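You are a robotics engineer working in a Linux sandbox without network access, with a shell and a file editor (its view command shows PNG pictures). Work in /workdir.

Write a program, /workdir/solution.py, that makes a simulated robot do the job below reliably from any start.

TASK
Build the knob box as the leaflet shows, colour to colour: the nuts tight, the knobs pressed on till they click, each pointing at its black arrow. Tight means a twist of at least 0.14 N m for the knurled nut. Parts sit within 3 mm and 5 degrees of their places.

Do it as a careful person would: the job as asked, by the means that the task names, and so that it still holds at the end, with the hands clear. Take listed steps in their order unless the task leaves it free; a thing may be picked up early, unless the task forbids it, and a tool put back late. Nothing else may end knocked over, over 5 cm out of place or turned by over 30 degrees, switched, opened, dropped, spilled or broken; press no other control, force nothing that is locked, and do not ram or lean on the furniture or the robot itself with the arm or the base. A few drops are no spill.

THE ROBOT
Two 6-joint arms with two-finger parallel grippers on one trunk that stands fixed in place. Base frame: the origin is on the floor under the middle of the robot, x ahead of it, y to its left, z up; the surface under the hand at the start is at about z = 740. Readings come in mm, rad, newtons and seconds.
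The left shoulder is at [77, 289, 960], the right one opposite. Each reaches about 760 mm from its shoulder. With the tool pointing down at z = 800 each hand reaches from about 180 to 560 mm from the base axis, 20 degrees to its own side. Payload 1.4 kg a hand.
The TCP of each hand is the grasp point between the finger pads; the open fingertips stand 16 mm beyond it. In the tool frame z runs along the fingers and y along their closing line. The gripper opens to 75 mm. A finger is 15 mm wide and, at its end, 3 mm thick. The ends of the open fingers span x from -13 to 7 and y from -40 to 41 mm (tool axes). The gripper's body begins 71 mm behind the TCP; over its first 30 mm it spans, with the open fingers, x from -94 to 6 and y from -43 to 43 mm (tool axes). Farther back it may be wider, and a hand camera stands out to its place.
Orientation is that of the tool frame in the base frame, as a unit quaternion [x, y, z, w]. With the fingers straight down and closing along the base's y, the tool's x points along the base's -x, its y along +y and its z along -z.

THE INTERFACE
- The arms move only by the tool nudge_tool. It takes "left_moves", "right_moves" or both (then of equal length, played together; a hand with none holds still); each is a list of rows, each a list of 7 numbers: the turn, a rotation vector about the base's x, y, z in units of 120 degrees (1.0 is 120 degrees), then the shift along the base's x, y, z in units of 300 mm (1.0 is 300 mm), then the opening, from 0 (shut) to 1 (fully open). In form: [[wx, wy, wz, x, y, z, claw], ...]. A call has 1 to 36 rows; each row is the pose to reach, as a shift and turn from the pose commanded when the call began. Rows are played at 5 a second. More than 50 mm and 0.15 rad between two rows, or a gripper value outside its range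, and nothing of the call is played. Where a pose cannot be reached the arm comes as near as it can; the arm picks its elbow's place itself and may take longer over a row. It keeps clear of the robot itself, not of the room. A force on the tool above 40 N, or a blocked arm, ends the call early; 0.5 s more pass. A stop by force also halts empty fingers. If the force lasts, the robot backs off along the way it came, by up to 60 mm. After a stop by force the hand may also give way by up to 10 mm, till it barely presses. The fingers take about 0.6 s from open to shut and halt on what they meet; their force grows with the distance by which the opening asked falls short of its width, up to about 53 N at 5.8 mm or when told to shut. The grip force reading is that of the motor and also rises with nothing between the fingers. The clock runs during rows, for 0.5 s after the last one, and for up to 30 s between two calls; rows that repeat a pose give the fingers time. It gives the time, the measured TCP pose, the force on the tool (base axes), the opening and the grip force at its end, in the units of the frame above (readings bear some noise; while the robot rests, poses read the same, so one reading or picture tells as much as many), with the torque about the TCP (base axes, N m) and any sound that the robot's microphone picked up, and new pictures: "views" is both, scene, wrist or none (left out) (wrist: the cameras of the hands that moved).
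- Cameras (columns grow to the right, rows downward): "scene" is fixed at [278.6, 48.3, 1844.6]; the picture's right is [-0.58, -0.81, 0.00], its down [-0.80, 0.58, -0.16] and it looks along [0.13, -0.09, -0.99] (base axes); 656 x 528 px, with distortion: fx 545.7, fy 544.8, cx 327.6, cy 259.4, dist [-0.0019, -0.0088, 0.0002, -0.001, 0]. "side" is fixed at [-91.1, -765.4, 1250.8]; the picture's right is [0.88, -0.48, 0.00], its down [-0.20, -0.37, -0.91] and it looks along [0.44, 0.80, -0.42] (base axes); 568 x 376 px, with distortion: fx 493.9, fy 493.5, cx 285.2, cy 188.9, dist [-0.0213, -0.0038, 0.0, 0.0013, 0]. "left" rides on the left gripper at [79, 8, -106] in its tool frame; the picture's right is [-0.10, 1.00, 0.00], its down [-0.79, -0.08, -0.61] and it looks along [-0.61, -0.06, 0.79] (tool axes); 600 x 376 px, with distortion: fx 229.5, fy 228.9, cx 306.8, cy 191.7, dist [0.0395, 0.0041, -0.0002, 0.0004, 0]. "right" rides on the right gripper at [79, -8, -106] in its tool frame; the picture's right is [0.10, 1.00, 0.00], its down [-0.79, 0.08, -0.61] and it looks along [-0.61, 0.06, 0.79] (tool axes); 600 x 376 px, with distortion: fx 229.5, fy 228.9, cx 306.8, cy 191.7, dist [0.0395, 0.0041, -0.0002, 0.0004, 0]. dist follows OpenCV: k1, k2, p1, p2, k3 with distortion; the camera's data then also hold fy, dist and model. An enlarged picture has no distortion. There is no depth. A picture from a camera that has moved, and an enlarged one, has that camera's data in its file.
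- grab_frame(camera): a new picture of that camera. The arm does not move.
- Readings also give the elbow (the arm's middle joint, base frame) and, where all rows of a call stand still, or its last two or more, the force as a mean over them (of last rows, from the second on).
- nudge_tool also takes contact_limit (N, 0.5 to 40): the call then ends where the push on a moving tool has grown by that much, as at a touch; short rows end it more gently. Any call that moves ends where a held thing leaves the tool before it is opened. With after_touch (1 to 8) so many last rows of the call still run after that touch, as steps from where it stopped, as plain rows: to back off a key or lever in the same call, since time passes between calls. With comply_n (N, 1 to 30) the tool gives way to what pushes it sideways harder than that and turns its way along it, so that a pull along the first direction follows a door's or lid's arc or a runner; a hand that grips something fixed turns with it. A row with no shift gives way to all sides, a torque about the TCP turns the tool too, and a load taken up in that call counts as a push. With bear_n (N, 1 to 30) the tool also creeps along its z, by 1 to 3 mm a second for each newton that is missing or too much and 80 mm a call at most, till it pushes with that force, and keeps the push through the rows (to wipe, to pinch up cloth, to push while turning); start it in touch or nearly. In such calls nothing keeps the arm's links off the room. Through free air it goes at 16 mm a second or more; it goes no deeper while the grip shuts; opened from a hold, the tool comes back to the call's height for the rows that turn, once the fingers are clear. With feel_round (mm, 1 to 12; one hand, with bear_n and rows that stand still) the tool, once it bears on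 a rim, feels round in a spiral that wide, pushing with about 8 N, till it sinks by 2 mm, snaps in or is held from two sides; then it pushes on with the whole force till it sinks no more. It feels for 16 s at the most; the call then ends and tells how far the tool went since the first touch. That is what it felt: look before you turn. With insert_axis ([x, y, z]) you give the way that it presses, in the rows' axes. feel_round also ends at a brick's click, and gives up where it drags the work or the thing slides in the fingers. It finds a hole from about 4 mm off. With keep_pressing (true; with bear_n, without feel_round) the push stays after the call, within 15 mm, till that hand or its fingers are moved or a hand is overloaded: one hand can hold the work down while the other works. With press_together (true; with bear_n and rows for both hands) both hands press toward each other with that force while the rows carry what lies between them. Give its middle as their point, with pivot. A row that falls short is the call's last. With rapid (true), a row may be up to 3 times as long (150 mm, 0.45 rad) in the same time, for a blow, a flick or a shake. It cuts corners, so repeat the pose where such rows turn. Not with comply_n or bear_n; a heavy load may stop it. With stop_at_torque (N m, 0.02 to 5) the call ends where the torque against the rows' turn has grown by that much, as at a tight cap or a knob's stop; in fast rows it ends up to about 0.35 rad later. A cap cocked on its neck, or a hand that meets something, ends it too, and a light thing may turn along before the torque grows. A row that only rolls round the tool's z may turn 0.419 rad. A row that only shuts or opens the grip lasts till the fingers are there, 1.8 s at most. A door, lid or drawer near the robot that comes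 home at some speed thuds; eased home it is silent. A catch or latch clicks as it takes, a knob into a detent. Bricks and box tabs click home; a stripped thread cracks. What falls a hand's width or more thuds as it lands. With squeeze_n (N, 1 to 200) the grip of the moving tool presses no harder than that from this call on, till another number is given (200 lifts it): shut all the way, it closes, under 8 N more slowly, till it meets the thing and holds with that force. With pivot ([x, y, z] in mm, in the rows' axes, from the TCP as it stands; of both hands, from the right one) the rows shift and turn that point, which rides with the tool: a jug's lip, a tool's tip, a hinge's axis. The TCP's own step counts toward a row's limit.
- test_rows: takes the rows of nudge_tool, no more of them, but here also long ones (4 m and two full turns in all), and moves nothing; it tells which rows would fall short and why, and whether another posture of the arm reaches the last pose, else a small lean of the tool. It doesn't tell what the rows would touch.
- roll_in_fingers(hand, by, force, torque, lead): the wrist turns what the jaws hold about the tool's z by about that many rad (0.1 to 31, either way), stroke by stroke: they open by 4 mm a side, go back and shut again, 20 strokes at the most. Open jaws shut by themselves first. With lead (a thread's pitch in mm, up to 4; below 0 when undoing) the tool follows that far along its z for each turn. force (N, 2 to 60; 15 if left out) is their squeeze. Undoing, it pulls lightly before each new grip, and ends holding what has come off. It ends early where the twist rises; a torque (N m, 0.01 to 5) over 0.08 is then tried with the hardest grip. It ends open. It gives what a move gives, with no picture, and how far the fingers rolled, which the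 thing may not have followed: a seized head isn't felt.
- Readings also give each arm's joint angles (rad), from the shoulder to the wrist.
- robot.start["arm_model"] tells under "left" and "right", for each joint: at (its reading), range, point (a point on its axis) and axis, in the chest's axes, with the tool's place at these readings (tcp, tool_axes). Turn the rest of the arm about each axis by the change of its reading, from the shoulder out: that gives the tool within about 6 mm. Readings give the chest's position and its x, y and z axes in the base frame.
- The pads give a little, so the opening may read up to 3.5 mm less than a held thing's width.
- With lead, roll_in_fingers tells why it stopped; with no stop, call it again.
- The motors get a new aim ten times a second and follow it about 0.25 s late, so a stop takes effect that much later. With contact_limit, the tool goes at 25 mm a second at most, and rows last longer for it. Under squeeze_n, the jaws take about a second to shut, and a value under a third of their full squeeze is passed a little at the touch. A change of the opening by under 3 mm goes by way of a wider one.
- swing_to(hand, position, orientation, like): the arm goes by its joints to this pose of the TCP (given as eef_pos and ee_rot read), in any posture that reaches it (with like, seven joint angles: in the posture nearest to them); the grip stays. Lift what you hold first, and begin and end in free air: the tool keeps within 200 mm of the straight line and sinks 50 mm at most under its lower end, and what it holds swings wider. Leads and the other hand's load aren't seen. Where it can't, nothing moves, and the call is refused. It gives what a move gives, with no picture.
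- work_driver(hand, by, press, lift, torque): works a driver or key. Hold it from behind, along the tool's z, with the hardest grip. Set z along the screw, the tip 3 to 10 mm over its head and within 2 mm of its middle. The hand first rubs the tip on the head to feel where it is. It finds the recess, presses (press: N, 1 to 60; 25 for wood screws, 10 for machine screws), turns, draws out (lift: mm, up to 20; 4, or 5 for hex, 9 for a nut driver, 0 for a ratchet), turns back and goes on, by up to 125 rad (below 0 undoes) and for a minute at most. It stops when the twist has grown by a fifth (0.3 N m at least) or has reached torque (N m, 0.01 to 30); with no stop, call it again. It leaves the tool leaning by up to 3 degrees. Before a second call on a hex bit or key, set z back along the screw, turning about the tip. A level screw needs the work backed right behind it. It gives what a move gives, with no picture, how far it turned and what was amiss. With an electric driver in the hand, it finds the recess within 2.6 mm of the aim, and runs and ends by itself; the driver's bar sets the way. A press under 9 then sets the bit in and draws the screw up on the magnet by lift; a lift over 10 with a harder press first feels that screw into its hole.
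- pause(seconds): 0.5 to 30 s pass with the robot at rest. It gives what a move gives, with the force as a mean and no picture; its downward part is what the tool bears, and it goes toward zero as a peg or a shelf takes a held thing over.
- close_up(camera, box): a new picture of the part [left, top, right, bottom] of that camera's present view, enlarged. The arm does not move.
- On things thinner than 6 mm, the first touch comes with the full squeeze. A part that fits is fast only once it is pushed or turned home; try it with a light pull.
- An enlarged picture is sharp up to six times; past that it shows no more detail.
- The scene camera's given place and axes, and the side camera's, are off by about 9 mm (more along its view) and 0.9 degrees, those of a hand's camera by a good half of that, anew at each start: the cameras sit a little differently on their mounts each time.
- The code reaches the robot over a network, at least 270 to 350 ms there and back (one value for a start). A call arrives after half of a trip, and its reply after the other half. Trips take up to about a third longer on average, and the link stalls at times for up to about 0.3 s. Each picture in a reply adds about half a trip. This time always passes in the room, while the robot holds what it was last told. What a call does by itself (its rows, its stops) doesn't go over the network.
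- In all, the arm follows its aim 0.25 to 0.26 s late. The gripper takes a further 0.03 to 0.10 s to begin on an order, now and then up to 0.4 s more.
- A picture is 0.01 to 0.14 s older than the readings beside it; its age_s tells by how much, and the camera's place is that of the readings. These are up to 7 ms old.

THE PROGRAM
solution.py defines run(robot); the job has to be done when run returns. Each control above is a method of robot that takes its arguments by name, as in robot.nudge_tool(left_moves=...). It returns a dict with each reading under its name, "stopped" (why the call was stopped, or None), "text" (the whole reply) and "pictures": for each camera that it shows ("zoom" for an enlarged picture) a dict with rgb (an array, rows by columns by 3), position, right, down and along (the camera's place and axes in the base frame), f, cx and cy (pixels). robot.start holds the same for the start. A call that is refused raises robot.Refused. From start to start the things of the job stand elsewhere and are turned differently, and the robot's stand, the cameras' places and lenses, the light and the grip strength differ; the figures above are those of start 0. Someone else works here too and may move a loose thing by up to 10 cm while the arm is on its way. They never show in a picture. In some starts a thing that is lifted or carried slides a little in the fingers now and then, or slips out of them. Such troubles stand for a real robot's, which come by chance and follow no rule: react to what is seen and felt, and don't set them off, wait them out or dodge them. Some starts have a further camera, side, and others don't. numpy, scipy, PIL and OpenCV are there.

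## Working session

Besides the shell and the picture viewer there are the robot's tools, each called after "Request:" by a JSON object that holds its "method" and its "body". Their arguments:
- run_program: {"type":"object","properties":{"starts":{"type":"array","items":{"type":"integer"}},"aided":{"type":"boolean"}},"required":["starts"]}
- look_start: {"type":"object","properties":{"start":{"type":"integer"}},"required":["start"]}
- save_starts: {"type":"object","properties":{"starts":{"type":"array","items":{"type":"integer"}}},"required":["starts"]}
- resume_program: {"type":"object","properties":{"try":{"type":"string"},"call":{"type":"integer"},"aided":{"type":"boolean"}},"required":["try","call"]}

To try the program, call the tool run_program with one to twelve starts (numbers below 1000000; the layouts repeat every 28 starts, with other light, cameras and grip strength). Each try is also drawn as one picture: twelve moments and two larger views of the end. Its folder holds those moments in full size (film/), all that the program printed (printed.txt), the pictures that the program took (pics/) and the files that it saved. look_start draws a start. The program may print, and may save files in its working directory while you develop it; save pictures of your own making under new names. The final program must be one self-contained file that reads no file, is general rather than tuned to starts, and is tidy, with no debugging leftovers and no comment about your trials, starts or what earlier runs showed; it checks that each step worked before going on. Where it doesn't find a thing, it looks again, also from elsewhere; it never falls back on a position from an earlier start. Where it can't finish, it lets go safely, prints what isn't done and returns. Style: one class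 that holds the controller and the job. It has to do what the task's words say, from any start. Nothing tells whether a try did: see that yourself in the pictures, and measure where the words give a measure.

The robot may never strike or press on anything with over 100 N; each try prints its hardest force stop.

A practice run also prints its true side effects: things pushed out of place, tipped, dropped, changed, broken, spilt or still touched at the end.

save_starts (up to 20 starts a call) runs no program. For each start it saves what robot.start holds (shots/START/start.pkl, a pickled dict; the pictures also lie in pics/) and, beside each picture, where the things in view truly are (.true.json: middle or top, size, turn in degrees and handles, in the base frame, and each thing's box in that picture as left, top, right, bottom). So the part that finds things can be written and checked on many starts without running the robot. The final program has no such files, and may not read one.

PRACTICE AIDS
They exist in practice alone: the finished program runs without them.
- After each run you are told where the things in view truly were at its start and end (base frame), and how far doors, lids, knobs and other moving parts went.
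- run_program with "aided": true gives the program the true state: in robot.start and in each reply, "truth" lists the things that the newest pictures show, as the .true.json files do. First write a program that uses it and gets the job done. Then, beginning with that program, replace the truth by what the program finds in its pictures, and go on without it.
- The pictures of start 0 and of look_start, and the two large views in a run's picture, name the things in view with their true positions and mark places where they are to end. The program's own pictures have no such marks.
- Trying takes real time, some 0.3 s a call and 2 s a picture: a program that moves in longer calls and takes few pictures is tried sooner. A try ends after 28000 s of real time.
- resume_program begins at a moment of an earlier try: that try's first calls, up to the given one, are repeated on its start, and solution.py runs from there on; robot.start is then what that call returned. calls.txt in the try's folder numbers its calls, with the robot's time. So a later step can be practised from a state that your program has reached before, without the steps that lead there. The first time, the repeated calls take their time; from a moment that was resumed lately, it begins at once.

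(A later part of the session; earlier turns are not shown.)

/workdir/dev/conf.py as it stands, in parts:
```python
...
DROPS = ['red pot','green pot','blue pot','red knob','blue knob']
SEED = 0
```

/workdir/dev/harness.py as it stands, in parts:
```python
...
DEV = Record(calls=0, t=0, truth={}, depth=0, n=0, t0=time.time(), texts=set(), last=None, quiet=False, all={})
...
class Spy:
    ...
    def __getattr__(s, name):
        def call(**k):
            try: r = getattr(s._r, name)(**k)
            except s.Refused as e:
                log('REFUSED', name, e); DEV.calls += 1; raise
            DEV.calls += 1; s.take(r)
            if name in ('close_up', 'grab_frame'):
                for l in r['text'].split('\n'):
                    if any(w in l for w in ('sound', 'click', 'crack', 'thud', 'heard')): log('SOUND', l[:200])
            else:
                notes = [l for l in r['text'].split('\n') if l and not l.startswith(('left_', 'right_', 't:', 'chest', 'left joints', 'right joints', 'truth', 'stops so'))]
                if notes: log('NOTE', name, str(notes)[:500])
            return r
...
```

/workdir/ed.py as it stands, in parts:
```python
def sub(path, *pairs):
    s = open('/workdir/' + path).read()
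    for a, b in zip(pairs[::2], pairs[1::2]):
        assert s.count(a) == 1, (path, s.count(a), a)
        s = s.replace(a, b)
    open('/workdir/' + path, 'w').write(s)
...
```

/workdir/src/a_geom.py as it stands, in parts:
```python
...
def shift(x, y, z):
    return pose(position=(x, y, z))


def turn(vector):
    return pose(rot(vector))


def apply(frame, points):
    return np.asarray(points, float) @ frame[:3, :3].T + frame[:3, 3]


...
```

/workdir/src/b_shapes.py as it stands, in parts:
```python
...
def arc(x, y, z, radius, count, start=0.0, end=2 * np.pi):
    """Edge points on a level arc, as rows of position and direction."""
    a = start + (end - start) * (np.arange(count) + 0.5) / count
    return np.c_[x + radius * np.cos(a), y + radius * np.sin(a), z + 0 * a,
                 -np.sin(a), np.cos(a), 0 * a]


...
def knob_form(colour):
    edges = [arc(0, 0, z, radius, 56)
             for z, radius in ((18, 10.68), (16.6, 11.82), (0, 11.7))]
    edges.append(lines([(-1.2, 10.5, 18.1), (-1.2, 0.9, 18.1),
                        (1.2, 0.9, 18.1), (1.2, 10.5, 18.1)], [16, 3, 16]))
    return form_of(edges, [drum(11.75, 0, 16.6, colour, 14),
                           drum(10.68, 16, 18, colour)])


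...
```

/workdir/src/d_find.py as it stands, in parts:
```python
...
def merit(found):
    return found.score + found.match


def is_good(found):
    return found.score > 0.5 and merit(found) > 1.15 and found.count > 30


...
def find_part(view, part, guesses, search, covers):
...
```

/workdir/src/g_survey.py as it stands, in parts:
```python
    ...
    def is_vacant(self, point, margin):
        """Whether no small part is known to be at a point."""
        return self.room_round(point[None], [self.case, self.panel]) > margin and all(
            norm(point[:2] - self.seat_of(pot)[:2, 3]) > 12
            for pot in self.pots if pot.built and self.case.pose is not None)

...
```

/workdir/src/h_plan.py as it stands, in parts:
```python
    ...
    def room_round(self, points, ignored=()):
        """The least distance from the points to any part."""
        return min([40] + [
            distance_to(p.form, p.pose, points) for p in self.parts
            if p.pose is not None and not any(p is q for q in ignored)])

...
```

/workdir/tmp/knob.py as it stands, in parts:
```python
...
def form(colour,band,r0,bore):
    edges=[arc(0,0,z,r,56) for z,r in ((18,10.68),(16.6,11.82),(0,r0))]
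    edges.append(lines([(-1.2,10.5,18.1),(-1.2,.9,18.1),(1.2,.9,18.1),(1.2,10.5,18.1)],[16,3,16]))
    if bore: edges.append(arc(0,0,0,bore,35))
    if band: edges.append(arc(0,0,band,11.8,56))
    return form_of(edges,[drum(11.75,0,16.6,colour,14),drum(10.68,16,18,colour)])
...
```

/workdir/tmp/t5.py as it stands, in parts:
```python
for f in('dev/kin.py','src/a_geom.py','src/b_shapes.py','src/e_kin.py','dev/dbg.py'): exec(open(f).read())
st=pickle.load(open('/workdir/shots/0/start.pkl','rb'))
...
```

```bash
cd /workdir && cat src/g_see.py src/g_survey.py src/h_plan.py
```

```text
    # ------------------------------------------------------------- seeing

    def zoom(self, eye, box):
        """An enlarged view of a box, given in shares of the whole picture."""
        box = np.round(box * np.tile(eye.size, 2)).astype(int)
        reply = self.robot.close_up(camera=eye.name, box=box.tolist())
        self.heard += reply['text']
        view = view_of(reply['pictures']['zoom'], eye.tool @ eye.mount)
        if eye is not self.scene:
            view.hidden = np.zeros(view.size[::-1], np.uint8)
            bodies = [apply(eye.tool, finger_outline(eye.width, side))
                      for side in (-1, 1)]
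            if self.other(eye).load:
                bodies.append(apply(self.other(eye).tool, np.vstack([
                    hand_corners(OPEN), *product((-94, 40), (-43, 43), [-150])])))
            for corners in bodies:
                hull = cv2.convexHull(project(view, corners).astype(np.int32))
                cv2.fillConvexPoly(view.hidden, hull, 255)
                cv2.polylines(view.hidden, [hull], True, 255, 9)
        return view

    def shoot(self, eye, points, margin):
        """An enlarged view of the points and of so many mm round them."""
        wide = Record(camera=eye.tool @ eye.mount, f=eye.f, centre=eye.centre)
        pad = margin * (wide.camera[:3, 0] + wide.camera[:3, 1])
        low = np.clip(project(wide, points - pad).min(axis=0) / eye.size, 0, 1)
        high = np.clip(project(wide, points + pad).max(axis=0) / eye.size, 0, 1)
        half = np.clip((high - low).max(), 1 / 6, 1) / 2
        middle = np.clip((low + high) / 2, half, 1 - half)
        return self.zoom(eye, np.r_[middle - half, middle + half])

    def covers(self, part, point=None):
        """The other parts that may hide some of this one."""
        point = part.pose[:3, 3] if point is None else point
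        return [(p.form, p.pose) for p in self.parts
                if p is not part and p.pose is not None
                and norm(p.pose[:3, 3] - point)
                < p.form.reach + part.form.reach + 40]

    def scattered(self, part, distance, angle, count):
        """The part's pose, and random poses round it."""
        steps = self.random.normal(size=(count, 6))
        steps *= np.repeat([distance, angle * DEG], 3)
        return [part.pose] + [moved(part.pose, step) for step in steps]

    # -------------------------------------------------------- calibration

    def add_sighting(self, eye, mark, found):
        """Keeps a fit for the calibration; mark None means the fingers."""
        spread = inv(found.weight) + np.diag([0.02] * 3 + [1e-6] * 3)
        if eye is not self.scene and mark is not None:
            sway = jacobian_of(eye.chain, eye.joints, found.pose[:3, 3])
            spread += 0.002 ** 2 * sway @ sway.T
        eye.sightings.append(Record(
            joints=eye.joints, mark=mark,
            seen=inv(eye.tool @ eye.mount) @ found.pose,
            weight=inv(np.linalg.cholesky(spread))))

    def misses_of(self, eye):
        """How far a camera's sightings are off; outliers count less."""
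        if not eye.sightings:
            return []
        joints, marks, seen, weights = zip(
            *((s.joints, s.mark, s.seen, s.weight) for s in eye.sightings))
        tools = (np.array([eye.tool] * len(marks)) if eye is self.scene
                 else forward(eye.chain, joints))
        goals = [mark.pose if mark else tool for mark, tool in zip(marks, tools)]
        misses = weights @ gap(tools @ eye.mount @ seen, np.array(goals))[..., None]
        sizes = norm(misses, axis=1, keepdims=True)
        return (misses / (1 + (sizes / 5) ** 2) ** 0.25).ravel()

    def adjust(self):
        """Finds the arms' offsets and the cameras' places that explain all
        sightings. The marks are level things of known height."""
        spreads = np.array(
            [np.array([1, 1, 1, 3, 2.5, 2.5]) * DEG] * 2
            + [[15, 8, 5, 1, 1, 3]] * 2 + [[3.5] * 3 + [0.35 * DEG] * 3] * 2
            + [[8] * 3 + [0.6 * DEG] * 3]
            + [[50, 50, 0.3, 0.002, 0.002, 0.2]] * len(self.marks))

        def misses(values):
            steps = values.reshape(-1, 6) * spreads
            for arm, offsets, shifts in zip(self.arms, steps, steps[2:]):
                arm.chain.at = arm.nominal.at - offsets
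                arm.chain.foot = arm.nominal.foot + shifts[:3]
                arm.chain.wrist = arm.nominal.wrist + shifts[3:]
                arm.tool = forward(arm.chain, arm.joints)
            for eye, step in zip(self.eyes, steps[4:]):
                eye.mount = moved(eye.given, step)
            for mark, step in zip(self.marks, steps[7:]):
                mark.pose = moved(mark.given, step)
            return np.concatenate([values, *map(self.misses_of, self.eyes)])

        misses(least_squares(misses, np.zeros(spreads.size), method='lm',
                             ftol=1e-3).x)

    def vantages(self, arm, point, distances):
        """Postures, in free air, in which the hand's camera sees a point."""
        count = 1500
        lean, side, roll, distance = self.random.uniform(
            (-15 * DEG, -30 * DEG, -100 * DEG, distances[0]),
            (55 * DEG, 30 * DEG, 100 * DEG, distances[1]), (count, 4)).T
        way = point - arm.chain.foot
        tools = np.tile(np.eye(4), (count, 1, 1))
        tools[:, :3, :3] = (
            rot(Z * np.arctan2(way[1], way[0])) @ DOWN @ rot(np.outer(-lean, Y))
            @ rot(np.outer(side, X)) @ rot(np.outer(roll, Z)))
        sight = tools[:, :3, :3] @ rot(-Y * 15 * DEG) @ Z
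        tools[:, :3, 3] = (point - distance[:, None] * sight
                           - tools[:, :3, :3] @ arm.mount[:3, 3])
        postures, margins = inverse(arm.chain, tools)
        return postures[(margins > 0.2) & (sight[:, 2] < -0.6)
                        & self.has_room(arm, tools, CRUISE + 20)]

    def has_room(self, arm, tools, lowest):
        """Whether the hand stays over a height, within the work area and
        clear of the robot's stand."""
        points = np.vstack([hand_corners(40), WRIST_BALL])
        x, y, z = np.moveaxis(tools[..., :3, :3] @ points.T
                              + tools[..., :3, 3:], -2, 0)
        stand = np.hypot(np.maximum(x - STAND[0], 0), np.maximum(z - STAND[1], 0))
        middle = self.board.pose[:3, 3]
        return ((z.min(axis=-1) > lowest) & (stand[..., -1] > 78)
                & ((stand > 14) & (x > 80) & (x < middle[0] + 190)
                   & (y * arm.side > -260)
                   & (np.abs(y - middle[1]) < 530)).all(axis=-1))

    def sight_fingers(self, arm):
        form = fingers_form(arm.width)
        view = self.shoot(arm, apply(arm.tool, form.edges[:, :3]), 4)
        view.hidden = None
        guesses = [pose(position=depth * view.camera[:3, 2]) @ arm.tool
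                   for depth in (0, -5, 5, -10, 10)]
        found = find(view, form, guesses, 12, slack=(5, 0.004))
        if found.score > 0.7:
            self.add_sighting(arm, None, found)
        return found.score > 0.7

    def scene_fit(self, part):
        """A large part as the scene camera sees it, with the arms away."""
        for arm in self.arms:
            self.park(arm)
        view = self.shoot(self.scene, apply(part.pose, part.form.skin), 25)
        return find(view, part.form, self.scattered(part, 5, 1, 12), 30)

    def calibrate(self, part, count):
        """Shows a level part to all cameras. If it moves meanwhile, its
        sightings are thrown away."""
        if part.pose is None:
            raise RuntimeError(f'the {part.name} is not found')
        before = self.scene_fit(part)
        if not is_good(before):
            raise RuntimeError(f'the {part.name} is not where it was')
        seen = inv(self.scene.mount) @ before.pose
        part.pose = self.grounded(part, levelled(before.pose), self.scene.mount)
        mark = Record(given=part.pose, pose=part.pose)
        self.marks.append(mark)
        self.add_sighting(self.scene, mark, before)
        try:
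            for arm in self.arms:
                self.sight_mark(arm, part, mark, count)
            after = self.scene_fit(part)
            if not (is_good(after)
                    and is_near(after.pose, self.scene.mount @ seen, 6, 4)):
                raise RuntimeError(f'the {part.name} has moved')
        except RuntimeError:
            for eye in self.eyes:
                eye.sightings = [s for s in eye.sightings if s.mark is not mark]
            self.adjust()
            raise

    def sight_mark(self, arm, part, mark, count):
        """Looks at a part with a hand's camera in so many postures."""
        self.park(self.other(arm))
        postures = self.vantages(arm, part.pose[:3, 3], (240, 330))
        for _ in range(count):
            own = arm.sightings
            used = [s.joints for s in own if s.mark is mark]
            apart = norm(postures[:, None] - (used or [postures.mean(0)]),
                         axis=2).min(axis=1)
            choice = apart.argmax() if used else apart.argmin()
            self.travel(arm, forward(arm.chain, postures[choice]), 40)
            postures = postures[norm(postures - postures[choice], axis=1) > 0.2]
            if sum(s.mark is None for s in own) < 2:
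                self.sight_fingers(arm)
            doubt = 1 / (1 + 0.4 * sum(s.mark is not None for s in own))
            view = self.shoot(arm, apply(part.pose, part.form.skin), 45 * doubt)
            found = find(view, part.form, self.scattered(
                part, 12 * doubt, 3 * doubt, int(60 * doubt)), 60 * doubt,
                self.covers(part), (25, 0.12))
            if is_good(found):
                self.add_sighting(arm, mark, found)
                self.adjust()
                part.pose = mark.pose

    # ------------------------------------------------------------- survey

    def grounded(self, part, frame, camera):
        """The pose, moved along the line of sight to where the part rests."""
        sight = frame[:3, 3] - camera[:3, 3]
        for _ in range(2 * (self.board.pose is not None)):
            hover = self.hover_of(part, frame)
            frame = shift(*sight * -hover / sight[2]) @ frame
        return frame

    def find_board(self):
        """Finds the board under the panel, and so levels the scene camera."""
        self.survey([self.panel])
        if self.panel.pose is None:
            raise RuntimeError('the panel is not found')
        mark = Record(pose=levelled(self.panel.pose) @ shift(*-RAILS, 0))
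        mark.pose[2, 3], mark.given = TABLE, mark.pose
        found = find(self.zoom(self.scene, np.array([0, 0, 1, 1])),
                     self.board.form, self.scattered(mark, 10, 1, 30), 120,
                     slack=(30, 0.03))
        if found.score < 0.4:
            raise RuntimeError('the board is not found')
        self.marks.append(mark)
        self.add_sighting(self.scene, mark, found)
        self.adjust()
        mark.form, mark.name, self.board = self.board.form, 'board', mark

    def search_large(self, eye, plan, wanted):
        for row in colour_rows(plan):
            if not missing(wanted):
                return
            view = self.shoot(eye, apply(row, self.panel.form.skin), 25)
            found, part = max(((find(view, part.form, [
                row @ turn(Z * yaw * DEG) @ shift(*-part.form.middle)
                for yaw in np.arange(-9, 10, 1.5)], 25, slack=(30, 0.1)), part)
                for part in (self.case, self.panel)
                if part is self.case or not part.built),
                key=lambda pair: merit(pair[0]))
            if is_good(found) and part.pose is None:
                part.pose = self.grounded(part, found.pose, view.camera)

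    def identify(self, view, point, parts, sure):
        """Gives the best fit of any of these small parts near a point, and
        claims it if its merit is sure enough."""
        disc = project(view, point + self.random.normal(0, 11, (900, 3)))
        sorts = {p.kind if p.kind == 'nut' else p.name: p for p in parts
                 if p.kind == 'nut'
                 or sample(paint_map(view, p.colour), disc).mean() > 0.003}
        tried = [(Record(score=0, match=0), None)]
        for upright in (True, False):
            tried += [(find_part(view, p, lying_at(p, point, upright), 18,
                                 self.covers(p, point)), p)
                      for p in sorts.values()]
            # From straight above, a pot's top passes for a nut or a knob.
            found, part = max(tried, key=lambda t: (
                merit(t[0]) > 1.3 and t[1].kind == 'pot', merit(t[0])))
            if merit(found) > SURE + 0.15:
                break
        view.slopes, view.paints = {}, {}
        found.part, found.point = part, point
        if is_good(found):
            found.pose = self.grounded(part, found.pose, view.camera)
            if merit(found) > sure:
                self.claim(part, found.pose)
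        return found

    def is_vacant(self, point, margin):
        """Whether no small part is known to be at a point."""
        return self.room_round(point[None], [self.case, self.panel]) > margin and all(
            norm(point[:2] - self.seat_of(pot)[:2, 3]) > 12
            for pot in self.pots if pot.built and self.case.pose is not None)

    def claim(self, part, frame):
        if self.is_vacant(apply(frame, part.form.middle), 3):
            part.pose = frame

    def search_small(self, eye, plan, wanted):
        """Enlarges the spots of the plan. Gives the fits, the best first."""
        points = [point for point in spots(plan) if self.is_vacant(point, 6)
                  and apply(inv(self.board.pose), point)[1] < 170]
        views, finds = [], []
        for point in sorted(points[:len(missing(wanted)) + 20],
                            key=lambda point: self.room_round(point[None]) < 6):
            if missing(wanted) and self.is_vacant(point, 6):
                views.append(next(
                    (v for v in views if in_sight(v, point + CROSS, []).all()),
                    None) or self.shoot(eye, point + CROSS, 10))
                finds.append(self.identify(views[-1], point, missing(wanted), SURE))
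        return sorted(finds, key=merit, reverse=True)

    def inspect(self, leads, wanted, finds):
        """Takes a hand's camera to the best of the unsure fits, and adds what
        it sees there to the finds."""
        leads = [lead.point for lead in leads
                 if merit(lead) > 0.9 and self.is_vacant(lead.point, 6)
                 and abs(apply(inv(self.board.pose), lead.point)[0]) < 450
                 and all(norm(lead.point - f.point) > 15 for f in finds)]
        for point in leads[:len(missing(wanted)) + 2]:
            arm = self.arms[int(point[1] < 0)]
            postures = self.vantages(arm, point, (200, 260))
            if missing(wanted) and len(postures) and self.is_vacant(point, 6):
                tools = forward(arm.chain, postures)
                slants = unit((tools @ arm.mount)[:, :3, 3] - point)[:, 2]
                self.park(self.other(arm))
                self.travel(arm, tools[np.argmin(
                    np.abs(slants - 0.87) + np.abs(postures[:, 5]) / 10)], OPEN)
                finds.append(self.identify(self.shoot(arm, point + CROSS, 20),
                                           point, missing(wanted), SURE - 0.15))

    def survey(self, wanted):
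        """Finds loose parts anew. What the scene camera misses is sought
        with the arms elsewhere, and with the hands' cameras."""
        for part in wanted:
            part.pose = None
        small, finds = list(filter(is_small, wanted)), []
        for outward, eye in [(0, self.scene), (-180, self.scene),
                             *product((-180, 0), self.arms)]:
            if not missing(wanted):
                break
            for arm in self.arms:
                self.park(arm, outward)
            plan = plan_of([self.zoom(eye, np.r_[x, y, x + 0.52, y + 0.52])
                            for x, y in product((0, 0.48), repeat=2)])
            self.search_large(eye, plan, [p for p in wanted if not is_small(p)])
            if missing(small):
                self.inspect(self.search_small(eye, plan, small), small, finds)
        for found in sorted(filter(is_good, finds), key=merit, reverse=True):
            for part in missing(small):
                if part is found.part or part.kind == found.part.kind == 'nut':
                    self.claim(part, found.pose)

    # ----------------------------------------------------------- planning

    def seat_of(self, part):
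        """Where a part belongs, as the case stands now."""
        return self.case.pose @ shift(*part.seat)

    def floor(self, points, border=0):
        """The height of the table or the board under each point."""
        local = np.abs(apply(inv(self.board.pose), points)[..., :2])
        inside = (local < self.board.form.high[0, :2] + border).all(axis=-1)
        return np.where(inside, BOARD_TOP, TABLE)

    def hover_of(self, part, frame):
        """How far a part in that pose is over what would bear it."""
        place = apply(inv(self.board.pose), frame[:3, 3])[:2]
        if part is self.panel and (np.abs(place - RAILS) < (50, 38)).all():
            return frame[2, 3] - RAIL_TOP
        skin = apply(frame, part.form.skin)
        for large, top in ((self.panel, 3), (self.case, 12 + 14 * self.panel.built)):
            if is_small(part) and large.pose is not None:
                local = apply(inv(large.pose), skin)
                if (np.abs(local.mean(axis=0)) < large.form.high[0])[:2].all():
                    return local[:, 2].min() - top
        return (skin[:, 2] - self.floor(skin)).min()

    def room_round(self, points, ignored=()):
        """The least distance from the points to any part."""
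        return min([40] + [
            distance_to(p.form, p.pose, points) for p in self.parts
            if p.pose is not None and not any(p is q for q in ignored)])

    def reach_costs(self, part, frames):
        """What it costs to hold a part so: by its pose, arm and grasp."""
        grasps = grasps_of(part)
        tools = np.array(frames)[:, None] @ np.array([g.tool for g in grasps])
        lean = np.arccos(np.clip(-tools[..., 2, 2], -1, 1))
        base = (np.array([g.cost for g in grasps]) + (lean / 0.6) ** 2
                + 10 * np.maximum(tools[..., 2, 0], 0) ** 2)
        lowest = (tools[..., 2, :3] @ hand_corners(grasps[0].opening).T
                  + tools[..., 2, 3:]).min(axis=-1)
        feet = [[apply(f, part.form.skin)[:, 2].min()] for f in frames]
        base[lowest - feet < -10 * (part.kind == 'panel')] += 40
        costs = []
        for arm in self.arms:
            joints, margin = inverse(arm.chain, tools)
            margin = np.minimum(margin, inverse(arm.chain, lifted(tools, 70))[1])
            cost = (base + 0.2 / np.clip(margin, 0.01, 0.5)
                    + (joints[..., 5] / 2) ** 2 + (joints[..., 0] / 2) ** 2)
            costs.append(np.where(
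                (margin > 0.06) & self.has_room(arm, tools, 0), cost, np.inf))
        return np.stack(costs, axis=1)

    def crowd_costs(self, part, frame, costs):
        """Those costs, with what the hand would come near at that pose."""
        hover = np.clip(self.hover_of(part, frame), -6, 0)
        near = [(p.form, p.pose) for p in self.parts
                if p is not part and p.pose is not None
                and norm(p.pose[:3, 3] - frame[:3, 3]) < p.form.reach + 200]
        for index, grasp in enumerate(grasps_of(part)):
            if np.isinf(costs[:, index]).all():
                continue
            skin, shut = (apply(frame @ grasp.tool, hand_skin(width))
                          for width in (grasp.opening, grasp.width + 2.5))
            room = 0
            if ((skin[:, 2] - self.floor(skin)).min() > hover
                    and distance_to(part.form, frame, shut) > 0.8):
                room = min([40] + [distance_to(*n, skin) for n in near])
            costs[:, index] += 40 / room ** 2 if room > 1 else np.inf
        return costs

    def free_places(self, part, attitude, wish, count):
        """Level, free places for a part, the nearest to a wish first."""
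        grid = np.array(list(product(range(-100, 101, 20), range(-160, 161, 20))))
        places = []
        for offset in sorted(grid, key=norm):
            frame = pose(attitude, (*(wish + offset), 0))
            frame = lifted(frame, -self.hover_of(part, frame))
            skin = apply(frame, part.form.skin)
            if (self.floor(skin, 20).max() == self.floor(skin, -20).min()
                    and skin[:, 0].min() > 190
                    and self.room_round(skin, [part]) > 35
                    and (part is self.case
                         or distance_to(self.case.form, SITE, skin) > 39)):
                places.append(frame)
                if len(places) == count:
                    break
        return places

    def stages_for(self, part):
        """Poses in which a part can be put down to be gripped anew. One that
        lies over may be let go aslant, to drop onto its face or side."""
        spins = [turn(Z * yaw * DEG) for yaw in range(0, 360, 30)]
        if part is self.panel:
            return []
        if part is self.case:
            return [place for spin in spins for place in self.free_places(
                part, spin[:3, :3], SITE[:2, 3], 1)]
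        tilt, hinge = tilt_of(part.pose), unit(np.cross(part.pose[:3, 2], Z))
        attitudes = [np.eye(3)]
        if lies_over(part):
            attitudes = [rot(hinge * (tilt - rest * DEG)) @ part.pose[:3, :3]
                         for rest in (30, 90, 118)]
        stages = [place @ spin @ pose(attitude)
                  for wish in np.array([(330, -220), (330, 220), (250, 0)])
                  for place in self.free_places(part, np.eye(3), wish, 1)
                  for spin in spins for attitude in attitudes]
        return [lifted(s, -self.hover_of(part, s)) for s in stages]

    def plan(self, part, goals, favourite=None):
        """The first move on the cheapest way of a part to one of the goals,
        or, with none, to any stage where it comes to stand upright.

        The way may lead over stages, where the part is gripped anew.
        """
        frames = [*goals, *self.stages_for(part)]
        costs, grasps = self.reach_costs(part, frames), grasps_of(part)
        low, high = LEANS[part.kind]
        release = 8 * (part.kind in ('nut', 'panel'))
        for goal, cost in zip(goals, costs):
            cost[:, [not low <= g.lean <= high for g in grasps]] = np.inf
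            self.crowd_costs(part, lifted(goal, release), cost)
        costs = costs.reshape(len(frames), -1)
        ends = [i < len(goals) if goals else tilt_of(frame) < 45 * DEG
                for i, frame in enumerate(frames)]
        rest = np.where(ends, 0, np.inf)
        for _ in range(4):
            onward = (costs + rest[:, None]).min(axis=0)
            rest = np.minimum(rest, (costs + onward).min(axis=1) + 4)
        total = onward + self.crowd_costs(
            part, part.pose, self.reach_costs(part, [part.pose])[0]).ravel()
        if favourite:
            total -= 1.5 * (np.arange(len(total)) == favourite.index)
        index = total.argmin()
        if np.isinf(total[index]):
            raise RuntimeError(f'no hand can get at the {part.name}')
        stop = (costs[:, index] + rest).argmin()
        return Record(index=index, arm=self.arms[index // len(grasps)],
                      grasp=grasps[index % len(grasps)], goal=frames[stop],
                      final=ends[stop])
```

```bash
cd /workdir && cat src/i_job.py src/j_build.py src/k_job.py; cat surv.py off.py ed.py dry.py
```

```text
    # ----------------------------------------------------------- handling

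    def look(self, eye, part, search=12, loose=False):
        """Finds a part near where it is thought to be. A loose one may also
        lie another way round."""
        view = self.shoot(eye, apply(part.pose, part.form.skin), search + 4)
        covers, middle = self.covers(part), apply(part.pose, part.form.middle)
        rounds = [self.scattered(part, 2, 1, 4),
                  self.scattered(part, 6, 8 if is_small(part) else 4, 30)]
        if loose and is_small(part):
            rounds[0] += lying_at(part, middle, True)
            rounds.append(lying_at(part, middle, False))
        finds = []
        for guesses in rounds:
            finds.append(find_part(view, part, guesses, search, covers))
            if merit(finds[-1]) > SURE:
                break
        found = max(finds, key=merit)
        if is_good(found):
            flat = loose and tilt_of(found.pose) < 3 * DEG
            part.pose = levelled(found.pose) if flat else found.pose
        return is_good(found)

    def look_at_box(self, eye, part):
        """Finds the box anew, as seen round the place of a part."""
        view = self.shoot(eye, apply(self.seat_of(part), part.form.skin),
                          15 if part is self.panel else 60)
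        found = find(view, self.case.form, self.scattered(self.case, 2, 0.7, 6),
                     15, self.covers(self.case))
        if not is_good(found) or tilt_of(found.pose) > 6 * DEG:
            raise RuntimeError('the box is not where it was')
        self.case.pose = (levelled(found.pose @ shift(*part.seat))
                          @ shift(*-part.seat))

    def add_to_box(self, part):
        """From now on the part counts as a piece of the case's shape."""
        part.built, part.pose = True, None
        self.case.form = joined([self.case.form, part.form],
                                [np.zeros(3), part.seat])

    def check_hold(self, arm, eye):
        """Finds how the part in a hand sits between the fingers."""
        part = arm.load
        for angle in (0, 20, -20):
            part.pose = (arm.tool @ shift(0, 0, TIP) @ turn(Y * angle * DEG)
                         @ shift(0, 0, -TIP) @ arm.hold)
            if self.look(eye, part, 10):
                arm.hold = inv(arm.tool) @ part.pose
                return
        raise RuntimeError(f'the {part.name} is not seen in the fingers')

    def pick(self, part, goals):
        """Picks a part up so that it can get to one of the goals."""
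        move = None
        for _ in range(5):
            looked, move = move, self.plan(part, goals, move)
            arm, tool = move.arm, part.pose @ move.grasp.tool
            if looked and is_near(arm.tool, lifted(tool, 45), 12, 12):
                break
            self.park(self.other(arm))
            self.travel(arm, lifted(tool, 45), max(move.grasp.opening, 45))
            if not self.look(arm, part, 25, loose=True):
                raise RuntimeError(f'the {part.name} is not where it was')
        else:
            raise RuntimeError(f'the {part.name} looks different each time')
        self.seize(arm, part, move.grasp)
        return move

    def seize(self, arm, part, grasp):
        tool = part.pose @ grasp.tool
        arm.opening = grasp.opening
        self.follow(arm, straight(arm.tool, lifted(tool, 35))
                    + straight(lifted(tool, 35), lifted(tool, grasp.touch)))
        if grasp.touch and (part.kind != 'nut' or tilt_of(part.pose) < 10 * DEG):
            if part.kind == 'pot' and not lies_over(part):
                self.grip(arm, grasp.width + 6)
            tool = lifted(tool, self.lower(arm, tool, beyond=8) - 1)
            if not is_near(arm.tool, tool, 3.5, 5):
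                self.follow(arm, straight(arm.tool, tool))
        else:
            self.settle(arm, tool)
        self.grip(arm, 0, 30 if is_small(part) else HARDEST)
        if not -6.5 < arm.width - grasp.width < 2.5:
            raise RuntimeError(f'the fingers shut to {arm.width} mm '
                               f'on the {part.name}')
        arm.load, arm.hold = part, inv(arm.tool) @ part.pose
        arm.origin = arm.tool

    def let_go(self, arm):
        """Opens the fingers a little and takes them away upward."""
        self.relax(arm)
        if arm.load:
            arm.load.pose = arm.tool @ arm.hold
        self.grip(arm, min(arm.width + 18, OPEN))
        arm.load = None
        self.follow(arm, straight(arm.tool, lifted(arm.tool, 40)))

    def put_down(self, arm, frame):
        part = arm.load
        goal = frame @ inv(arm.hold)
        self.travel(arm, lifted(goal, 25))
        self.follow(arm, straight(arm.tool, lifted(goal, 6)))
        self.lower(arm, goal, beyond=15)
        self.let_go(arm)
        if tilt_of(frame) < 45 * DEG:
            frame = levelled(frame)
        part.pose = lifted(frame, -self.hover_of(part, frame))

    def bring(self, part, goals):
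        """Picks a part up, on stages if need be, till it can reach a goal."""
        for _ in range(5):
            move = self.pick(part, goals)
            if move.final:
                return move
            self.put_down(move.arm, move.goal)
        raise RuntimeError(f'the {part.name} cannot be turned as it has to be')

    def relocate(self, part, goals=()):
        """Moves a part to a goal; with none, upright to some free place."""
        move = self.bring(part, goals)
        self.put_down(move.arm, move.goal)

    def pull_nearer(self, part):
        """Sets the fingertips in the panel's two middle holes and pulls it
        along its rails."""
        edge = turn(Z * np.sign(part.pose[0, 1]) * np.pi / 2)
        hook = (shift(0, 3, 2) @ edge @ pose(DOWN) @ turn(-Y * 45 * DEG)
                @ shift(-6, 0, -TIP))
        arm = max(self.arms, key=lambda a: inverse(a.chain, part.pose @ hook)[1])
        self.park(self.other(arm))
        self.travel(arm, lifted(part.pose @ hook, 45), 53)
        if not self.look(arm, part, 25, loose=True):
            raise RuntimeError(f'the {part.name} is not where it was')
        tool, outward = part.pose @ hook, (levelled(part.pose) @ edge)[:3, 0]
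        self.follow(arm, straight(arm.tool, lifted(tool, 5)))
        tool = lifted(tool, self.lower(arm, tool, beyond=8))
        self.follow(arm, [shift(*-way * outward) @ tool
                          for way in range(0, 40, 3)], push=4)
        self.relax(arm)
        part.pose = shift(*-22 * outward) @ part.pose

    def watch(self, arm, worker):
        """Turns a hand's camera on the box, clear of the other's tool."""
        point = self.case.pose[:3, 3] + (0, 50 * arm.side, 35)
        postures = self.vantages(arm, point, (280, 360))
        corners = hand_corners(OPEN)
        rooms = [norm(apply(tool, corners)[:, None] - apply(worker, corners),
                      axis=2).min() for tool in forward(arm.chain, postures)]
        merit = np.minimum(rooms, 110) - 30 * np.abs(postures[:, 5])
        self.travel(arm, forward(arm.chain, postures[merit.argmax()]), OPEN)

    # ----------------------------------------------------------- building

    def fit_in(self, part):
        """Puts a part in its place; a nut only onto the start of its thread.
        Gives the hand whose camera shows it there."""
        spins = range(0, 360, 60 if part.kind == 'nut' else 360)
        move = self.bring(part, [self.seat_of(part) @ turn(Z * spin * DEG)
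                                 for spin in spins])
        arm, eye, (entry, rest) = move.arm, move.arm, ENTRIES[part.kind]
        place = inv(self.case.pose) @ move.goal
        above = lifted(move.goal, entry + 22) @ inv(arm.hold)
        on_shaft = part.kind != 'pot' and norm(gap(part.pose, move.goal)[:2]) < 9
        if part is self.panel:
            eye = self.other(arm)
            self.watch(eye, above)
            self.look_at_box(eye, part)
        if not on_shaft:
            self.travel(arm, above)
        self.check_hold(arm, eye)
        if part is not self.panel:
            self.look_at_box(eye, part)
        goal = self.case.pose @ place @ inv(arm.hold)
        self.heard = ''
        if on_shaft:
            self.follow(arm, straight(arm.tool, lifted(
                goal, arm.tool[2, 3] - goal[2, 3])))
        for radius in (5, 8, 11, 0):
            if self.lower(arm, goal, entry, beyond=6) < rest + 3.5 or not radius:
                break
            self.wiggle(arm, goal, radius)
        if arm.tool[2, 3] - goal[2, 3] > rest + 7:
            raise RuntimeError(f'the {part.name} does not go down')
        if part.kind == 'knob':
            self.press(arm)
        self.let_go(arm)
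        return eye

    def press(self, arm):
        """Presses the knob in the hand on till it clicks."""
        self.grip(arm, 0, HARDEST)
        for push in (10, 20, 30):
            self.follow(arm, [arm.tool] * 5, push)
            if 'snap' in self.heard or 'click' in self.heard:
                arm.load.clicked = True
                return

    def sits_right(self, eye, part, height=0):
        """Whether a part is seen in its place, or up to so much over it."""
        part.pose = lifted(self.seat_of(part), height)
        if part is not self.panel:
            self.look_at_box(eye, part)
        part.pose = seat = lifted(self.seat_of(part), height)
        if not self.look(eye, part):
            raise RuntimeError(f'the {part.name} is not seen in its place')
        middle = shift(*part.form.middle)
        miss = gap(part.pose @ middle, seat @ middle)
        sight = unit(seat[:3, 3] - (eye.tool @ eye.mount)[:3, 3])
        asides = np.cross(miss[:3] + np.linspace(0, height * Z), sight)
        return norm(asides, axis=1).min() < 2.5 and (
            part.kind == 'nut'
            or norm(miss[3:5]) < 5 * DEG and abs(miss[5]) < 4 * DEG)

    def wrench(self, nut, angle, height):
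        """The tool's pose round a nut, its tips so high over the panel."""
        return (self.seat_of(nut) @ pose(rot(Z * angle) @ DOWN, Z * height)
                @ shift(1, 0, -TIP))

    def sweep_for(self, nut):
        """The arm that can turn a nut farthest, from and to which angle."""
        sweeps = []
        for arm in self.arms:
            x, y, _ = apply(inv(self.seat_of(nut)), arm.chain.foot)
            angles = np.arctan2(-y, -x) + np.arange(120, -121, -5) * DEG
            tools = np.array([self.wrench(nut, a, 20) for a in angles])
            free = inverse(arm.chain, tools)[1] > 0.12
            runs = np.split(angles, np.flatnonzero(~free))
            sweeps.append((arm, max(runs, key=len)[1:], np.hypot(x, y)))
        arm, angles, _ = max(sweeps, key=lambda s: len(s[1]) - s[2] / 20)
        if len(angles) < 12:
            raise RuntimeError(f'no hand can turn the {nut.name}')
        return arm, angles[0], angles[-1]

    def twist(self, arm, nut, start, end, height, **options):
        shares = eased(abs(end - start) / 0.13)
        return self.follow(arm, [self.wrench(nut, start + share * (end - start),
                                             height) for share in shares],
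                           **options)

    def tighten(self, nut):
        """Screws a nut down, stroke by stroke. It is tight once a fresh grip
        meets the full twist straight away."""
        if not nut.built:
            self.mount(nut)
        arm, first, last = self.sweep_for(nut)
        self.park(self.other(arm))
        self.travel(arm, self.wrench(nut, first, 40), 32)
        self.look_at_box(arm, nut)
        touch = self.lower(arm, self.wrench(nut, first, 0), 5, 8)
        if abs(touch) > 6:
            raise RuntimeError(f'the fingers do not get round the {nut.name}')
        level, angle, careful = arm.tool[2, 3] + 3.3, first, 0
        for _ in range(int(60 / (first - last)) + 4):
            height = level - self.wrench(nut, angle, 0)[2, 3]
            self.settle(arm, self.wrench(nut, angle, height))
            self.grip(arm, 0, HARDEST)
            if abs(arm.width - 19.5) > 2.5:
                nut.built = False
                raise RuntimeError(f'the fingers missed the {nut.name}')
            gripped, tight = angle, False
            while angle > last + 3 * DEG and not tight:
                if careful:
                    self.twist(arm, nut, angle, angle - 5 * DEG, height, push=2)
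                    careful, angle = careful - 1, angle - 5 * DEG
                elif self.twist(arm, nut, angle, last, height, push=3,
                                stop_at_torque=TIGHT):
                    turned = inv(self.wrench(nut, (first + last) / 2, 0))
                    angle = (first + last) / 2 + yaw_of(arm.tool @ turned)
                    careful = 6
                else:
                    angle = last
                tight = arm.torque[2] > TIGHT
            self.relax(arm)
            self.grip(arm, 30)
            if tight and gripped - angle < 11 * DEG:
                self.let_go(arm)
                if not self.sits_right(arm, nut):
                    raise RuntimeError(f'the {nut.name} is stuck half way')
                return self.add_to_box(nut)
            careful = 6 if tight else careful
            if angle < last + 30 * DEG:
                self.twist(arm, nut, angle, first, height + 1)
                self.look_at_box(arm, nut)
                angle = first
        raise RuntimeError(f'the {nut.name} does not get tight')

    def settle(self, arm, goal):
        """Edges the tool to within about a millimetre of the goal."""
        for _ in range(5):
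            miss = gap(goal, arm.tool)[:3]
            if abs(miss[2]) < 1 and norm(miss[:2]) < 2:
                return
            self.nudge(arm, 0.9 * miss)

    # ------------------------------------------------------------ the job

    def survey_all(self):
        """Finds all that isn't built in yet, and shares out the nuts."""
        self.survey([part for part in self.parts if not part.built])
        nuts = [nut for nut in self.nuts if not nut.built]
        poses = sorted((nut.pose for nut in nuts),
                       key=lambda p: np.inf if p is None else -p[1, 3])
        for nut, frame in zip(nuts, poses):
            nut.pose = frame

    def site_case(self):
        """Stands the case flat on the table, where the hands work best."""
        if self.case.pose is None:
            raise RuntimeError('the case is not found')
        skin = apply(self.case.pose, self.case.form.skin)
        if (is_near(self.case.pose, SITE, 40, 12)
                and self.floor(skin, 4).max() == TABLE):
            return
        for part in self.parts[1:]:
            if part.pose is not None and distance_to(
                    self.case.form, SITE, apply(part.pose, part.form.skin)) < 28:
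                self.relocate(part)
        self.relocate(self.case, [SITE])

    def prepare_case(self):
        self.site_case()
        self.calibrate(self.case, 3)

    def mount(self, part):
        """Puts a part in its place and makes sure that it sits there. One
        that is found nowhere else is looked for in its place."""
        self.site_case()
        for _ in range(4):
            if part.pose is None:
                eye = self.arms[int(part.seat[0] > 0)]
                self.watch(eye, self.other(eye).tool)
            else:
                if lies_over(part):
                    self.relocate(part)
                if part is self.panel and np.isinf(self.reach_costs(
                        part, [shift(12, 0, 0) @ part.pose])).all():
                    self.pull_nearer(part)
                eye = self.fit_in(part)
            if part.kind == 'nut':
                if self.sits_right(eye, part, THREAD):
                    part.built, part.pose = True, None
                    return
            elif self.sits_right(eye, part) and (part.clicked
                                                 or part.kind != 'knob'):
                self.add_to_box(part)
                return
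        raise RuntimeError(f'the {part.name} does not sit right')

    def withdraw(self):
        """Puts back what the hands hold, and parks them."""
        for arm in sorted(self.arms, key=lambda arm: bool(arm.load)):
            if arm.load:
                self.relax(arm)
            if arm.opening == 0 and arm.width > 3:
                if arm.load:
                    self.travel(arm, lifted(arm.origin, 15))
                    self.lower(arm, arm.origin, 15, 5)
                self.let_go(arm)
            arm.load = None
            self.park(arm)

    def attempt(self, step, *arguments):
        """Does a step. After a mishap it looks round and tries again."""
        for tries in range(TRIES):
            try:
                if tries:
                    self.withdraw()
                    self.survey_all()
                step(*arguments)
                return True
            except (RuntimeError, self.robot.Refused) as mishap:
                print(f'Mishap: {mishap}')
        return False

    def build(self):
        steps = [('finding the board', self.find_board),
                 ('calibrating', self.calibrate, self.panel, 5),
                 ('finding the parts', self.survey_all),
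                 ('standing the case ready', self.prepare_case)]
        steps += [(f'fitting the {part.name}',
                   self.tighten if part.kind == 'nut' else self.mount, part)
                  for part in self.parts[1:]]
        while steps and self.attempt(*steps[0][1:]):
            steps.pop(0)
        left = [step[0] for step in steps]
        if not self.attempt(self.withdraw):
            left.append('parking the hands')
        print('Not done: ' + ', '.join(left) if left else 'The box is built.')


def run(robot):
    KnobBoxBuilder(robot).build()
import sys, os, pickle
os.makedirs('/workdir/tmp/sv%s' % sys.argv[1], exist_ok=True); os.chdir('/workdir/tmp/sv%s' % sys.argv[1]); os.system('rm -rf ov')
import glob
exec(compile(''.join(open(f).read() for f in sorted(glob.glob('/workdir/src/*.py')) + ['/workdir/dev/harness.py']), 'all.py', 'exec'))
class Fake:
    class Refused(Exception): pass
    def __init__(s, n):
        d = s.d = pickle.load(open(f'/workdir/runs/022_start{n}/tiles.pkl', 'rb')); s.start = d['start']; w = d['whole']
        s.big = cv2.resize(w['rgb'], None, fx=5, fy=5, interpolation=cv2.INTER_CUBIC); s.f = 5 * w['f']; s.c = 5 * (np.array([w['cx'], w['cy']]) + .5) - .5
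        for box, z in d['tiles']:
            k = s.f / z['f']; M = np.float32([[k, 0, s.c[0] - k * z['cx']], [0, k, s.c[1] - k * z['cy']]])
            im = cv2.imdecode(z['rgb'], 1); ref = w['rgb'][box[1]:box[3], box[0]:box[2]]; g = np.median((ref + 1.) / (cv2.resize(im, ref.shape[1::-1], interpolation=cv2.INTER_AREA) + 1.), axis=(0, 1))
            cv2.warpAffine(np.clip(im * np.where(im.max(2, keepdims=True) > 248, 1, g), 0, 255).astype(np.uint8), M, s.big.shape[1::-1], s.big, cv2.INTER_CUBIC, cv2.BORDER_TRANSPARENT)
    def close_up(s, camera, box):
        w = s.d['whole']; k = 656 / (5 * (box[2] - box[0])); o = 5 * np.array(box[:2])
        src = s.big if k > .8 else cv2.GaussianBlur(s.big, (0, 0), .6 / k)
        im = cv2.warpAffine(src, np.float32([[k, 0, -k * o[0]], [0, k, -k * o[1]]]), (656, 527), flags=cv2.INTER_CUBIC)
        if k < .8: im = np.clip(im + np.random.normal(0, 2.5, im.shape), 0, 255).astype(np.uint8)
        c = k * (s.c - o)
        return dict(text='', pictures=dict(zoom=dict(w, rgb=im, f=k * s.f, cx=c[0], cy=c[1])))
class Done(Exception): pass
def park(self, arm, outward=0):
    if outward: raise Done
KnobBoxBuilder.park = park
_sp = spots
def spots(plan):
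    P = _sp(plan); im = plan.rgb[..., ::-1].copy(); b = DEV.b
    Q = [p for p in P if apply(inv(b.board.pose), p)[1] < 190 and b.room_round(p[None]) > 6]
    for i, p in enumerate(Q[:36]):
        c = (int((p[1] + 660) / 1.5), int((p[0] - 170) / 1.5)); cv2.circle(im, c, 2, (255, 0, 255), -1); cv2.putText(im, str(i), (c[0] + 9, c[1] - 9), 0, .4, (0, 0, 255))
    cv2.imwrite(f'/workdir/tmp/plan{n}.png', im); return P
_ss = KnobBoxBuilder.search_small
def ss(self, *a):
    r = _ss(self, *a); DEV.doubt = [(round(float(m), 2), p.name, f[:2, 3].round().tolist()) for m, p, f in r if self.room_round(apply(f, [p.form.middle])) > 3]; return r
KnobBoxBuilder.search_small = ss
for n in sys.argv[1:]:
    r = Fake(n); b = DEV.b = KnobBoxBuilder(Spy(r)); t = time.process_time(); DEV.calls = c0 = int(n) * 100
    try: b.find_board(); b.survey(b.parts)
    except Done: pass
    T = [t_ for t_ in r.d['truth'] + r.start['truth'] if kind_of(t_)]; out = []; D = []
    for p in b.parts:
        if p.pose is None: out.append(f'{p.name} MISSING'); continue
        m = apply(p.pose, {'pot': [0, -4.5, 20]}.get(p.kind, p.form.middle))
        tt = min((t_ for t_ in T if kind_of(t_) == p.kind and (p.kind == 'nut' or t_['name'].startswith(p.colour))), key=lambda t_: norm(m - t_['centre']))
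        D.append((p, m - tt['centre'], tt))
    if not D: print(n, 'nothing'); continue
    med = np.median([d for _, d, _ in D], axis=0)
    for p, d, tt in D:
        dy = wrap(yaw_of(p.pose) - tt['yaw'] * DEG) / DEG * (p.kind != 'nut'); ti = tilt_of(p.pose) / DEG
        if norm((d - med)[:2]) > 12 or abs(d[2]) > 4 or abs(dy) > 12 or abs(ti - tt['tilt']) > 13: out.append(f"{p.name} {d - med * [1,1,0]} dyaw {dy:.0f} tilt {ti:.0f}/{tt['tilt']}")
    print(n, f'{DEV.calls - c0} pics {time.process_time() - t:.0f}s', med, out, DEV.doubt, flush=True)
import sys, os, glob, pickle
os.makedirs('/workdir/tmp/off', exist_ok=True); os.chdir('/workdir/tmp/off')
exec(compile(''.join(open(f).read() for f in sorted(glob.glob('/workdir/src/*.py')) + ['/workdir/dev/harness.py']), 'all.py', 'exec'))
class NoRobot:
    class Refused(Exception): pass
    start = {}
def state(run, n=-1):
    fs = sorted(glob.glob(f'/workdir/runs/{run}/state_*.pkl'), key=lambda f: int(f.split('_')[-1][:-4]))
    return load_state(NoRobot, fs[n])
def rec(path):
    d = pickle.load(open(glob.glob('/workdir/runs/' + path + '*.pkl')[0], 'rb'))
    v = view_of(dict(rgb=cv2.imdecode(d['png'], 1), f=d['f'], cx=d['centre'][0], cy=d['centre'][1]), d['camera'])
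    if d['hidden'] is not None: v.hidden = cv2.imdecode(d['hidden'], 0)
    return v, d
def sub(path, *pairs):
    s = open('/workdir/' + path).read()
    for a, b in zip(pairs[::2], pairs[1::2]):
        assert s.count(a) == 1, (path, s.count(a), a)
        s = s.replace(a, b)
    open('/workdir/' + path, 'w').write(s)
def method(path, name, text):
    """Replaces (or with text '' removes) a def by name."""
    import re
    s = open('/workdir/' + path).read()
    m = re.search(r'^( *)def ' + name + r'\(', s, re.M); assert m, name
    ind = len(m.group(1)); e = re.compile(r'\n+(?= {0,%d}\S)' % ind).search(s, m.end())
    end = e.start() + 1 if e else len(s)
    if not text and e: end = e.end()
    open('/workdir/' + path, 'w').write(s[:m.start()] + text.lstrip('\n') + s[end:])
exec(open('/workdir/off.py').read())
def pick(self, part, goals):
    m = self.plan(part, goals); OUT.append(f"{part.name.replace('yellow','y').replace('green','g').replace('blue','b').replace('red','r').replace(' ','')}:{m.arm.name[0]}{m.grasp.lean}" + ('P' if m.grasp.width == 31 else '') + ('' if m.final else '>')); return m
def put_down(self, arm, frame): CUR[0].pose = frame
def bring(self, part, goals, f=KnobBoxBuilder.bring): CUR[0] = part; return f(self, part, goals)
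def fit_in(self, part): self.bring(part, [self.seat_of(part) @ turn(Z * s * DEG) for s in range(0, 360, 60 if part.kind == 'nut' else 360)])
def pull_nearer(self, part): OUT.append('PULL'); part.pose = shift(-20, 0, 0) @ part.pose
for f in (pick, put_down, bring, fit_in, pull_nearer): setattr(KnobBoxBuilder, f.__name__, f)
KnobBoxBuilder.sits_right = lambda *a: True; CUR = [0]
import json
for n in sys.argv[1:]:
    NoRobot.start = pickle.load(open(f'/workdir/shots/{n}/start.pkl', 'rb')); b = DEV.b = KnobBoxBuilder(NoRobot); OUT = []; t0 = time.process_time()
    tr = {}
    for f in glob.glob(f'/workdir/shots/{n}/**/*.true.json', recursive=True):
        d = json.load(open(f))
        for t in (d if isinstance(d, list) else d.get('things', d.get('truth'))): tr[(t['name'], tuple(t['centre']))] = t
    nuts = iter(b.nuts); G = {}
    for t in sorted(tr.values(), key=lambda t: -t['centre'][1]):
        k = kind_of(t)
        if k: p = next(nuts) if k == 'nut' else [p for p in [b.board, *b.parts] if p.kind == k and t['name'].startswith(p.colour)][0]; G[p.name] = truth_poses(t); p.pose = G[p.name][0]
    if b.panel.pose is None: b.panel.pose = b.board.pose @ shift(0, -12, 17)
    b.board.pose = levelled(b.panel.pose) @ shift(0, 12, 0); b.board.pose[2, 3] = TABLE
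    for p in b.parts:
        p.clicked = True
        if p.name in G and p is not b.panel: p.pose = min(G[p.name], key=lambda f: abs(b.hover_of(p, f)))
    for p in b.parts[1:]:
        try:
            if p.pose is None: OUT.append(p.name + '?'); b.add_to_box(p); continue
            b.mount(p)
            if p.kind == 'nut': a, f, l = b.sweep_for(p); b.add_to_box(p); n == '0' and print(a.name, (f - l) / DEG)
        except RuntimeError as e: OUT.append(f'!!{e}'); b.add_to_box(p)
    print(n, ' '.join(OUT), '%.0fs' % (time.process_time() - t0), flush=True)
```

```bash
cd /workdir && export OMP_NUM_THREADS=1 OPENBLAS_NUM_THREADS=1 && cat > tmp/e1.py <<'EOF'
exec(open('/workdir/ed.py').read())
sub('src/b_shapes.py', """             for z, radius in ((18, 10.68), (16.6, 11.82), (0, 11.7))]
""", """             for z, radius in ((18, 10.68), (16.6, 11.82), (0, 11.7))]
    edges.append(arc(0, 0, 0, 3, 35))
""")
sub('src/i_job.py', """        found = max(finds, key=merit)
        if is_good(found):
            flat""", """        found = max(finds, key=merit)
        if loose and part.kind == 'knob':
            flipped = found.pose @ shift(0, 0, 18) @ turn(X * np.pi)
            found = max(found, find_part(view, part, [flipped], 3, covers),
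                        key=merit)
        if is_good(found):
            flat""")
sub('surv.py', "DEV.doubt = [(round(float(m), 2), p.name, f[:2, 3].round().tolist()) for m, p, f in r if self.room_round(apply(f, [p.form.middle])) > 3]; return r",
 "DEV.doubt = [(round(float(merit(f)), 2), f.part.name, f.point[:2].round().tolist()) for f in r if merit(f) > .9 and self.is_vacant(f.point, 6)]; return r\nKnobBoxBuilder.inspect = lambda *a: None")
sub('dev/harness.py', """        def call(**k):
""", """        def call(**k):
            if time.time() - DEV.t0 > globals().get('CAP', 1e9): raise TimeoutError('cap')
""")
sub('mk', """SEED = %s\\n" "$1" "$2" "$DROPS" "${SEED:-0}" """, """SEED = %s\\nCAP = %s\\n" "$1" "$2" "$DROPS" "${SEED:-0}" "${CAP:-6000}" """)
EOF
python3 tmp/e1.py && (python3 surv.py 28 29 30 32 33 35 > tmp/s1.txt 2>&1 & python3 surv.py 36 39 41 42 43 44 > tmp/s2.txt 2>&1; wait; cat tmp/s1.txt tmp/s2.txt)
```

```text
28 22 pics 12s [-11.7   7.2   0.2] [] []
29 22 pics 16s [-0.1 -3.7  0.2] [] [(1.94, 'green nut', [352.0, -183.0])]
30 23 pics 16s [-14.1   7.8   0.2] [] []
32 22 pics 12s [10.4 -5.4  0.2] [] [(1.78, 'red nut', [563.0, -234.0])]
33 34 pics 17s [11.8 16.6  0.4] ['red nut [-112.  230.   19.] dyaw -0 tilt 99/0'] [(2.03, 'green nut', [508.0, 352.0]), (1.72, 'red nut', [416.0, -66.0]), (1.41, 'red nut', [456.0, -294.0]), (1.17, 'red nut', [472.0, -66.0]), (1.13, 'red nut', [359.0, -68.0]), (1.12, 'red nut', [304.0, -69.0]), (1.05, 'red nut', [652.0, -454.0]), (0.99, 'red nut', [332.0, 586.0]), (0.97, 'red nut', [248.0, 482.0]), (0.9, 'red nut', [222.0, 482.0]), (0.9, 'red nut', [570.0, -462.0]), (0.9, 'red nut', [366.0, -501.0])]
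35 22 pics 14s [16.7 -7.7  0.4] [] []
36 23 pics 18s [-2.5 -0.4  0.2] [] []
39 23 pics 17s [-10.6 -14.3   0.2] ['green knob [-5.6  1.5 -0.3] dyaw 178 tilt 89/90'] [(2.02, 'green nut', [338.0, -244.0])]
41 32 pics 13s [6.8 1.8 0.2] ['red nut MISSING'] [(1.55, 'red nut', [372.0, 134.0]), (1.35, 'red nut', [384.0, 22.0]), (1.31, 'yellow nut', [425.0, -291.0]), (1.23, 'red nut', [773.0, -2.0]), (1.21, 'red nut', [768.0, -122.0]), (1.2, 'red nut', [390.0, -33.0]), (1.19, 'red nut', [770.0, -28.0]), (1.11, 'red nut', [770.0, -66.0]), (1.08, 'red nut', [768.0, -148.0]), (1.06, 'red nut', [378.0, 78.0]), (1.06, 'red nut', [770.0, -88.0]), (1.04, 'red nut', [767.0, -172.0]), (0.9, 'red nut', [599.0, 476.0])]
42 34 pics 12s [-6.7  4.6  0.3] ['red nut MISSING'] [(1.98, 'blue nut', [410.0, 564.0]), (1.43, 'red nut', [638.0, 123.0]), (1.36, 'red nut', [617.0, 232.0]), (1.25, 'red nut', [708.0, 2.0]), (1.19, 'red nut', [251.0, -380.0]), (1.14, 'red nut', [628.0, 177.0]), (1.14, 'red nut', [558.0, -274.0]), (1.03, 'red nut', [689.0, -166.0]), (0.95, 'red nut', [538.0, -189.0]), (0.92, 'red nut', [648.0, 68.0]), (0.92, 'red nut', [707.0, -24.0]), (0.9, 'red nut', [180.0, -318.0])]
43 36 pics 14s [ 0.5 -1.1  0.2] ['red nut MISSING'] [(1.6, 'red nut', [446.0, 348.0]), (1.14, 'red nut', [612.0, -430.0]), (1.11, 'red nut', [504.0, -70.0]), (1.09, 'red nut', [694.0, -420.0]), (1.09, 'red nut', [504.0, -14.0]), (1.07, 'red nut', [504.0, 42.0]), (1.06, 'red nut', [504.0, 99.0]), (1.04, 'red nut', [743.0, -326.0]), (1.03, 'red nut', [470.0, 284.0])]
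44 21 pics 14s [-8.6  3.1  0.2] [] []
```

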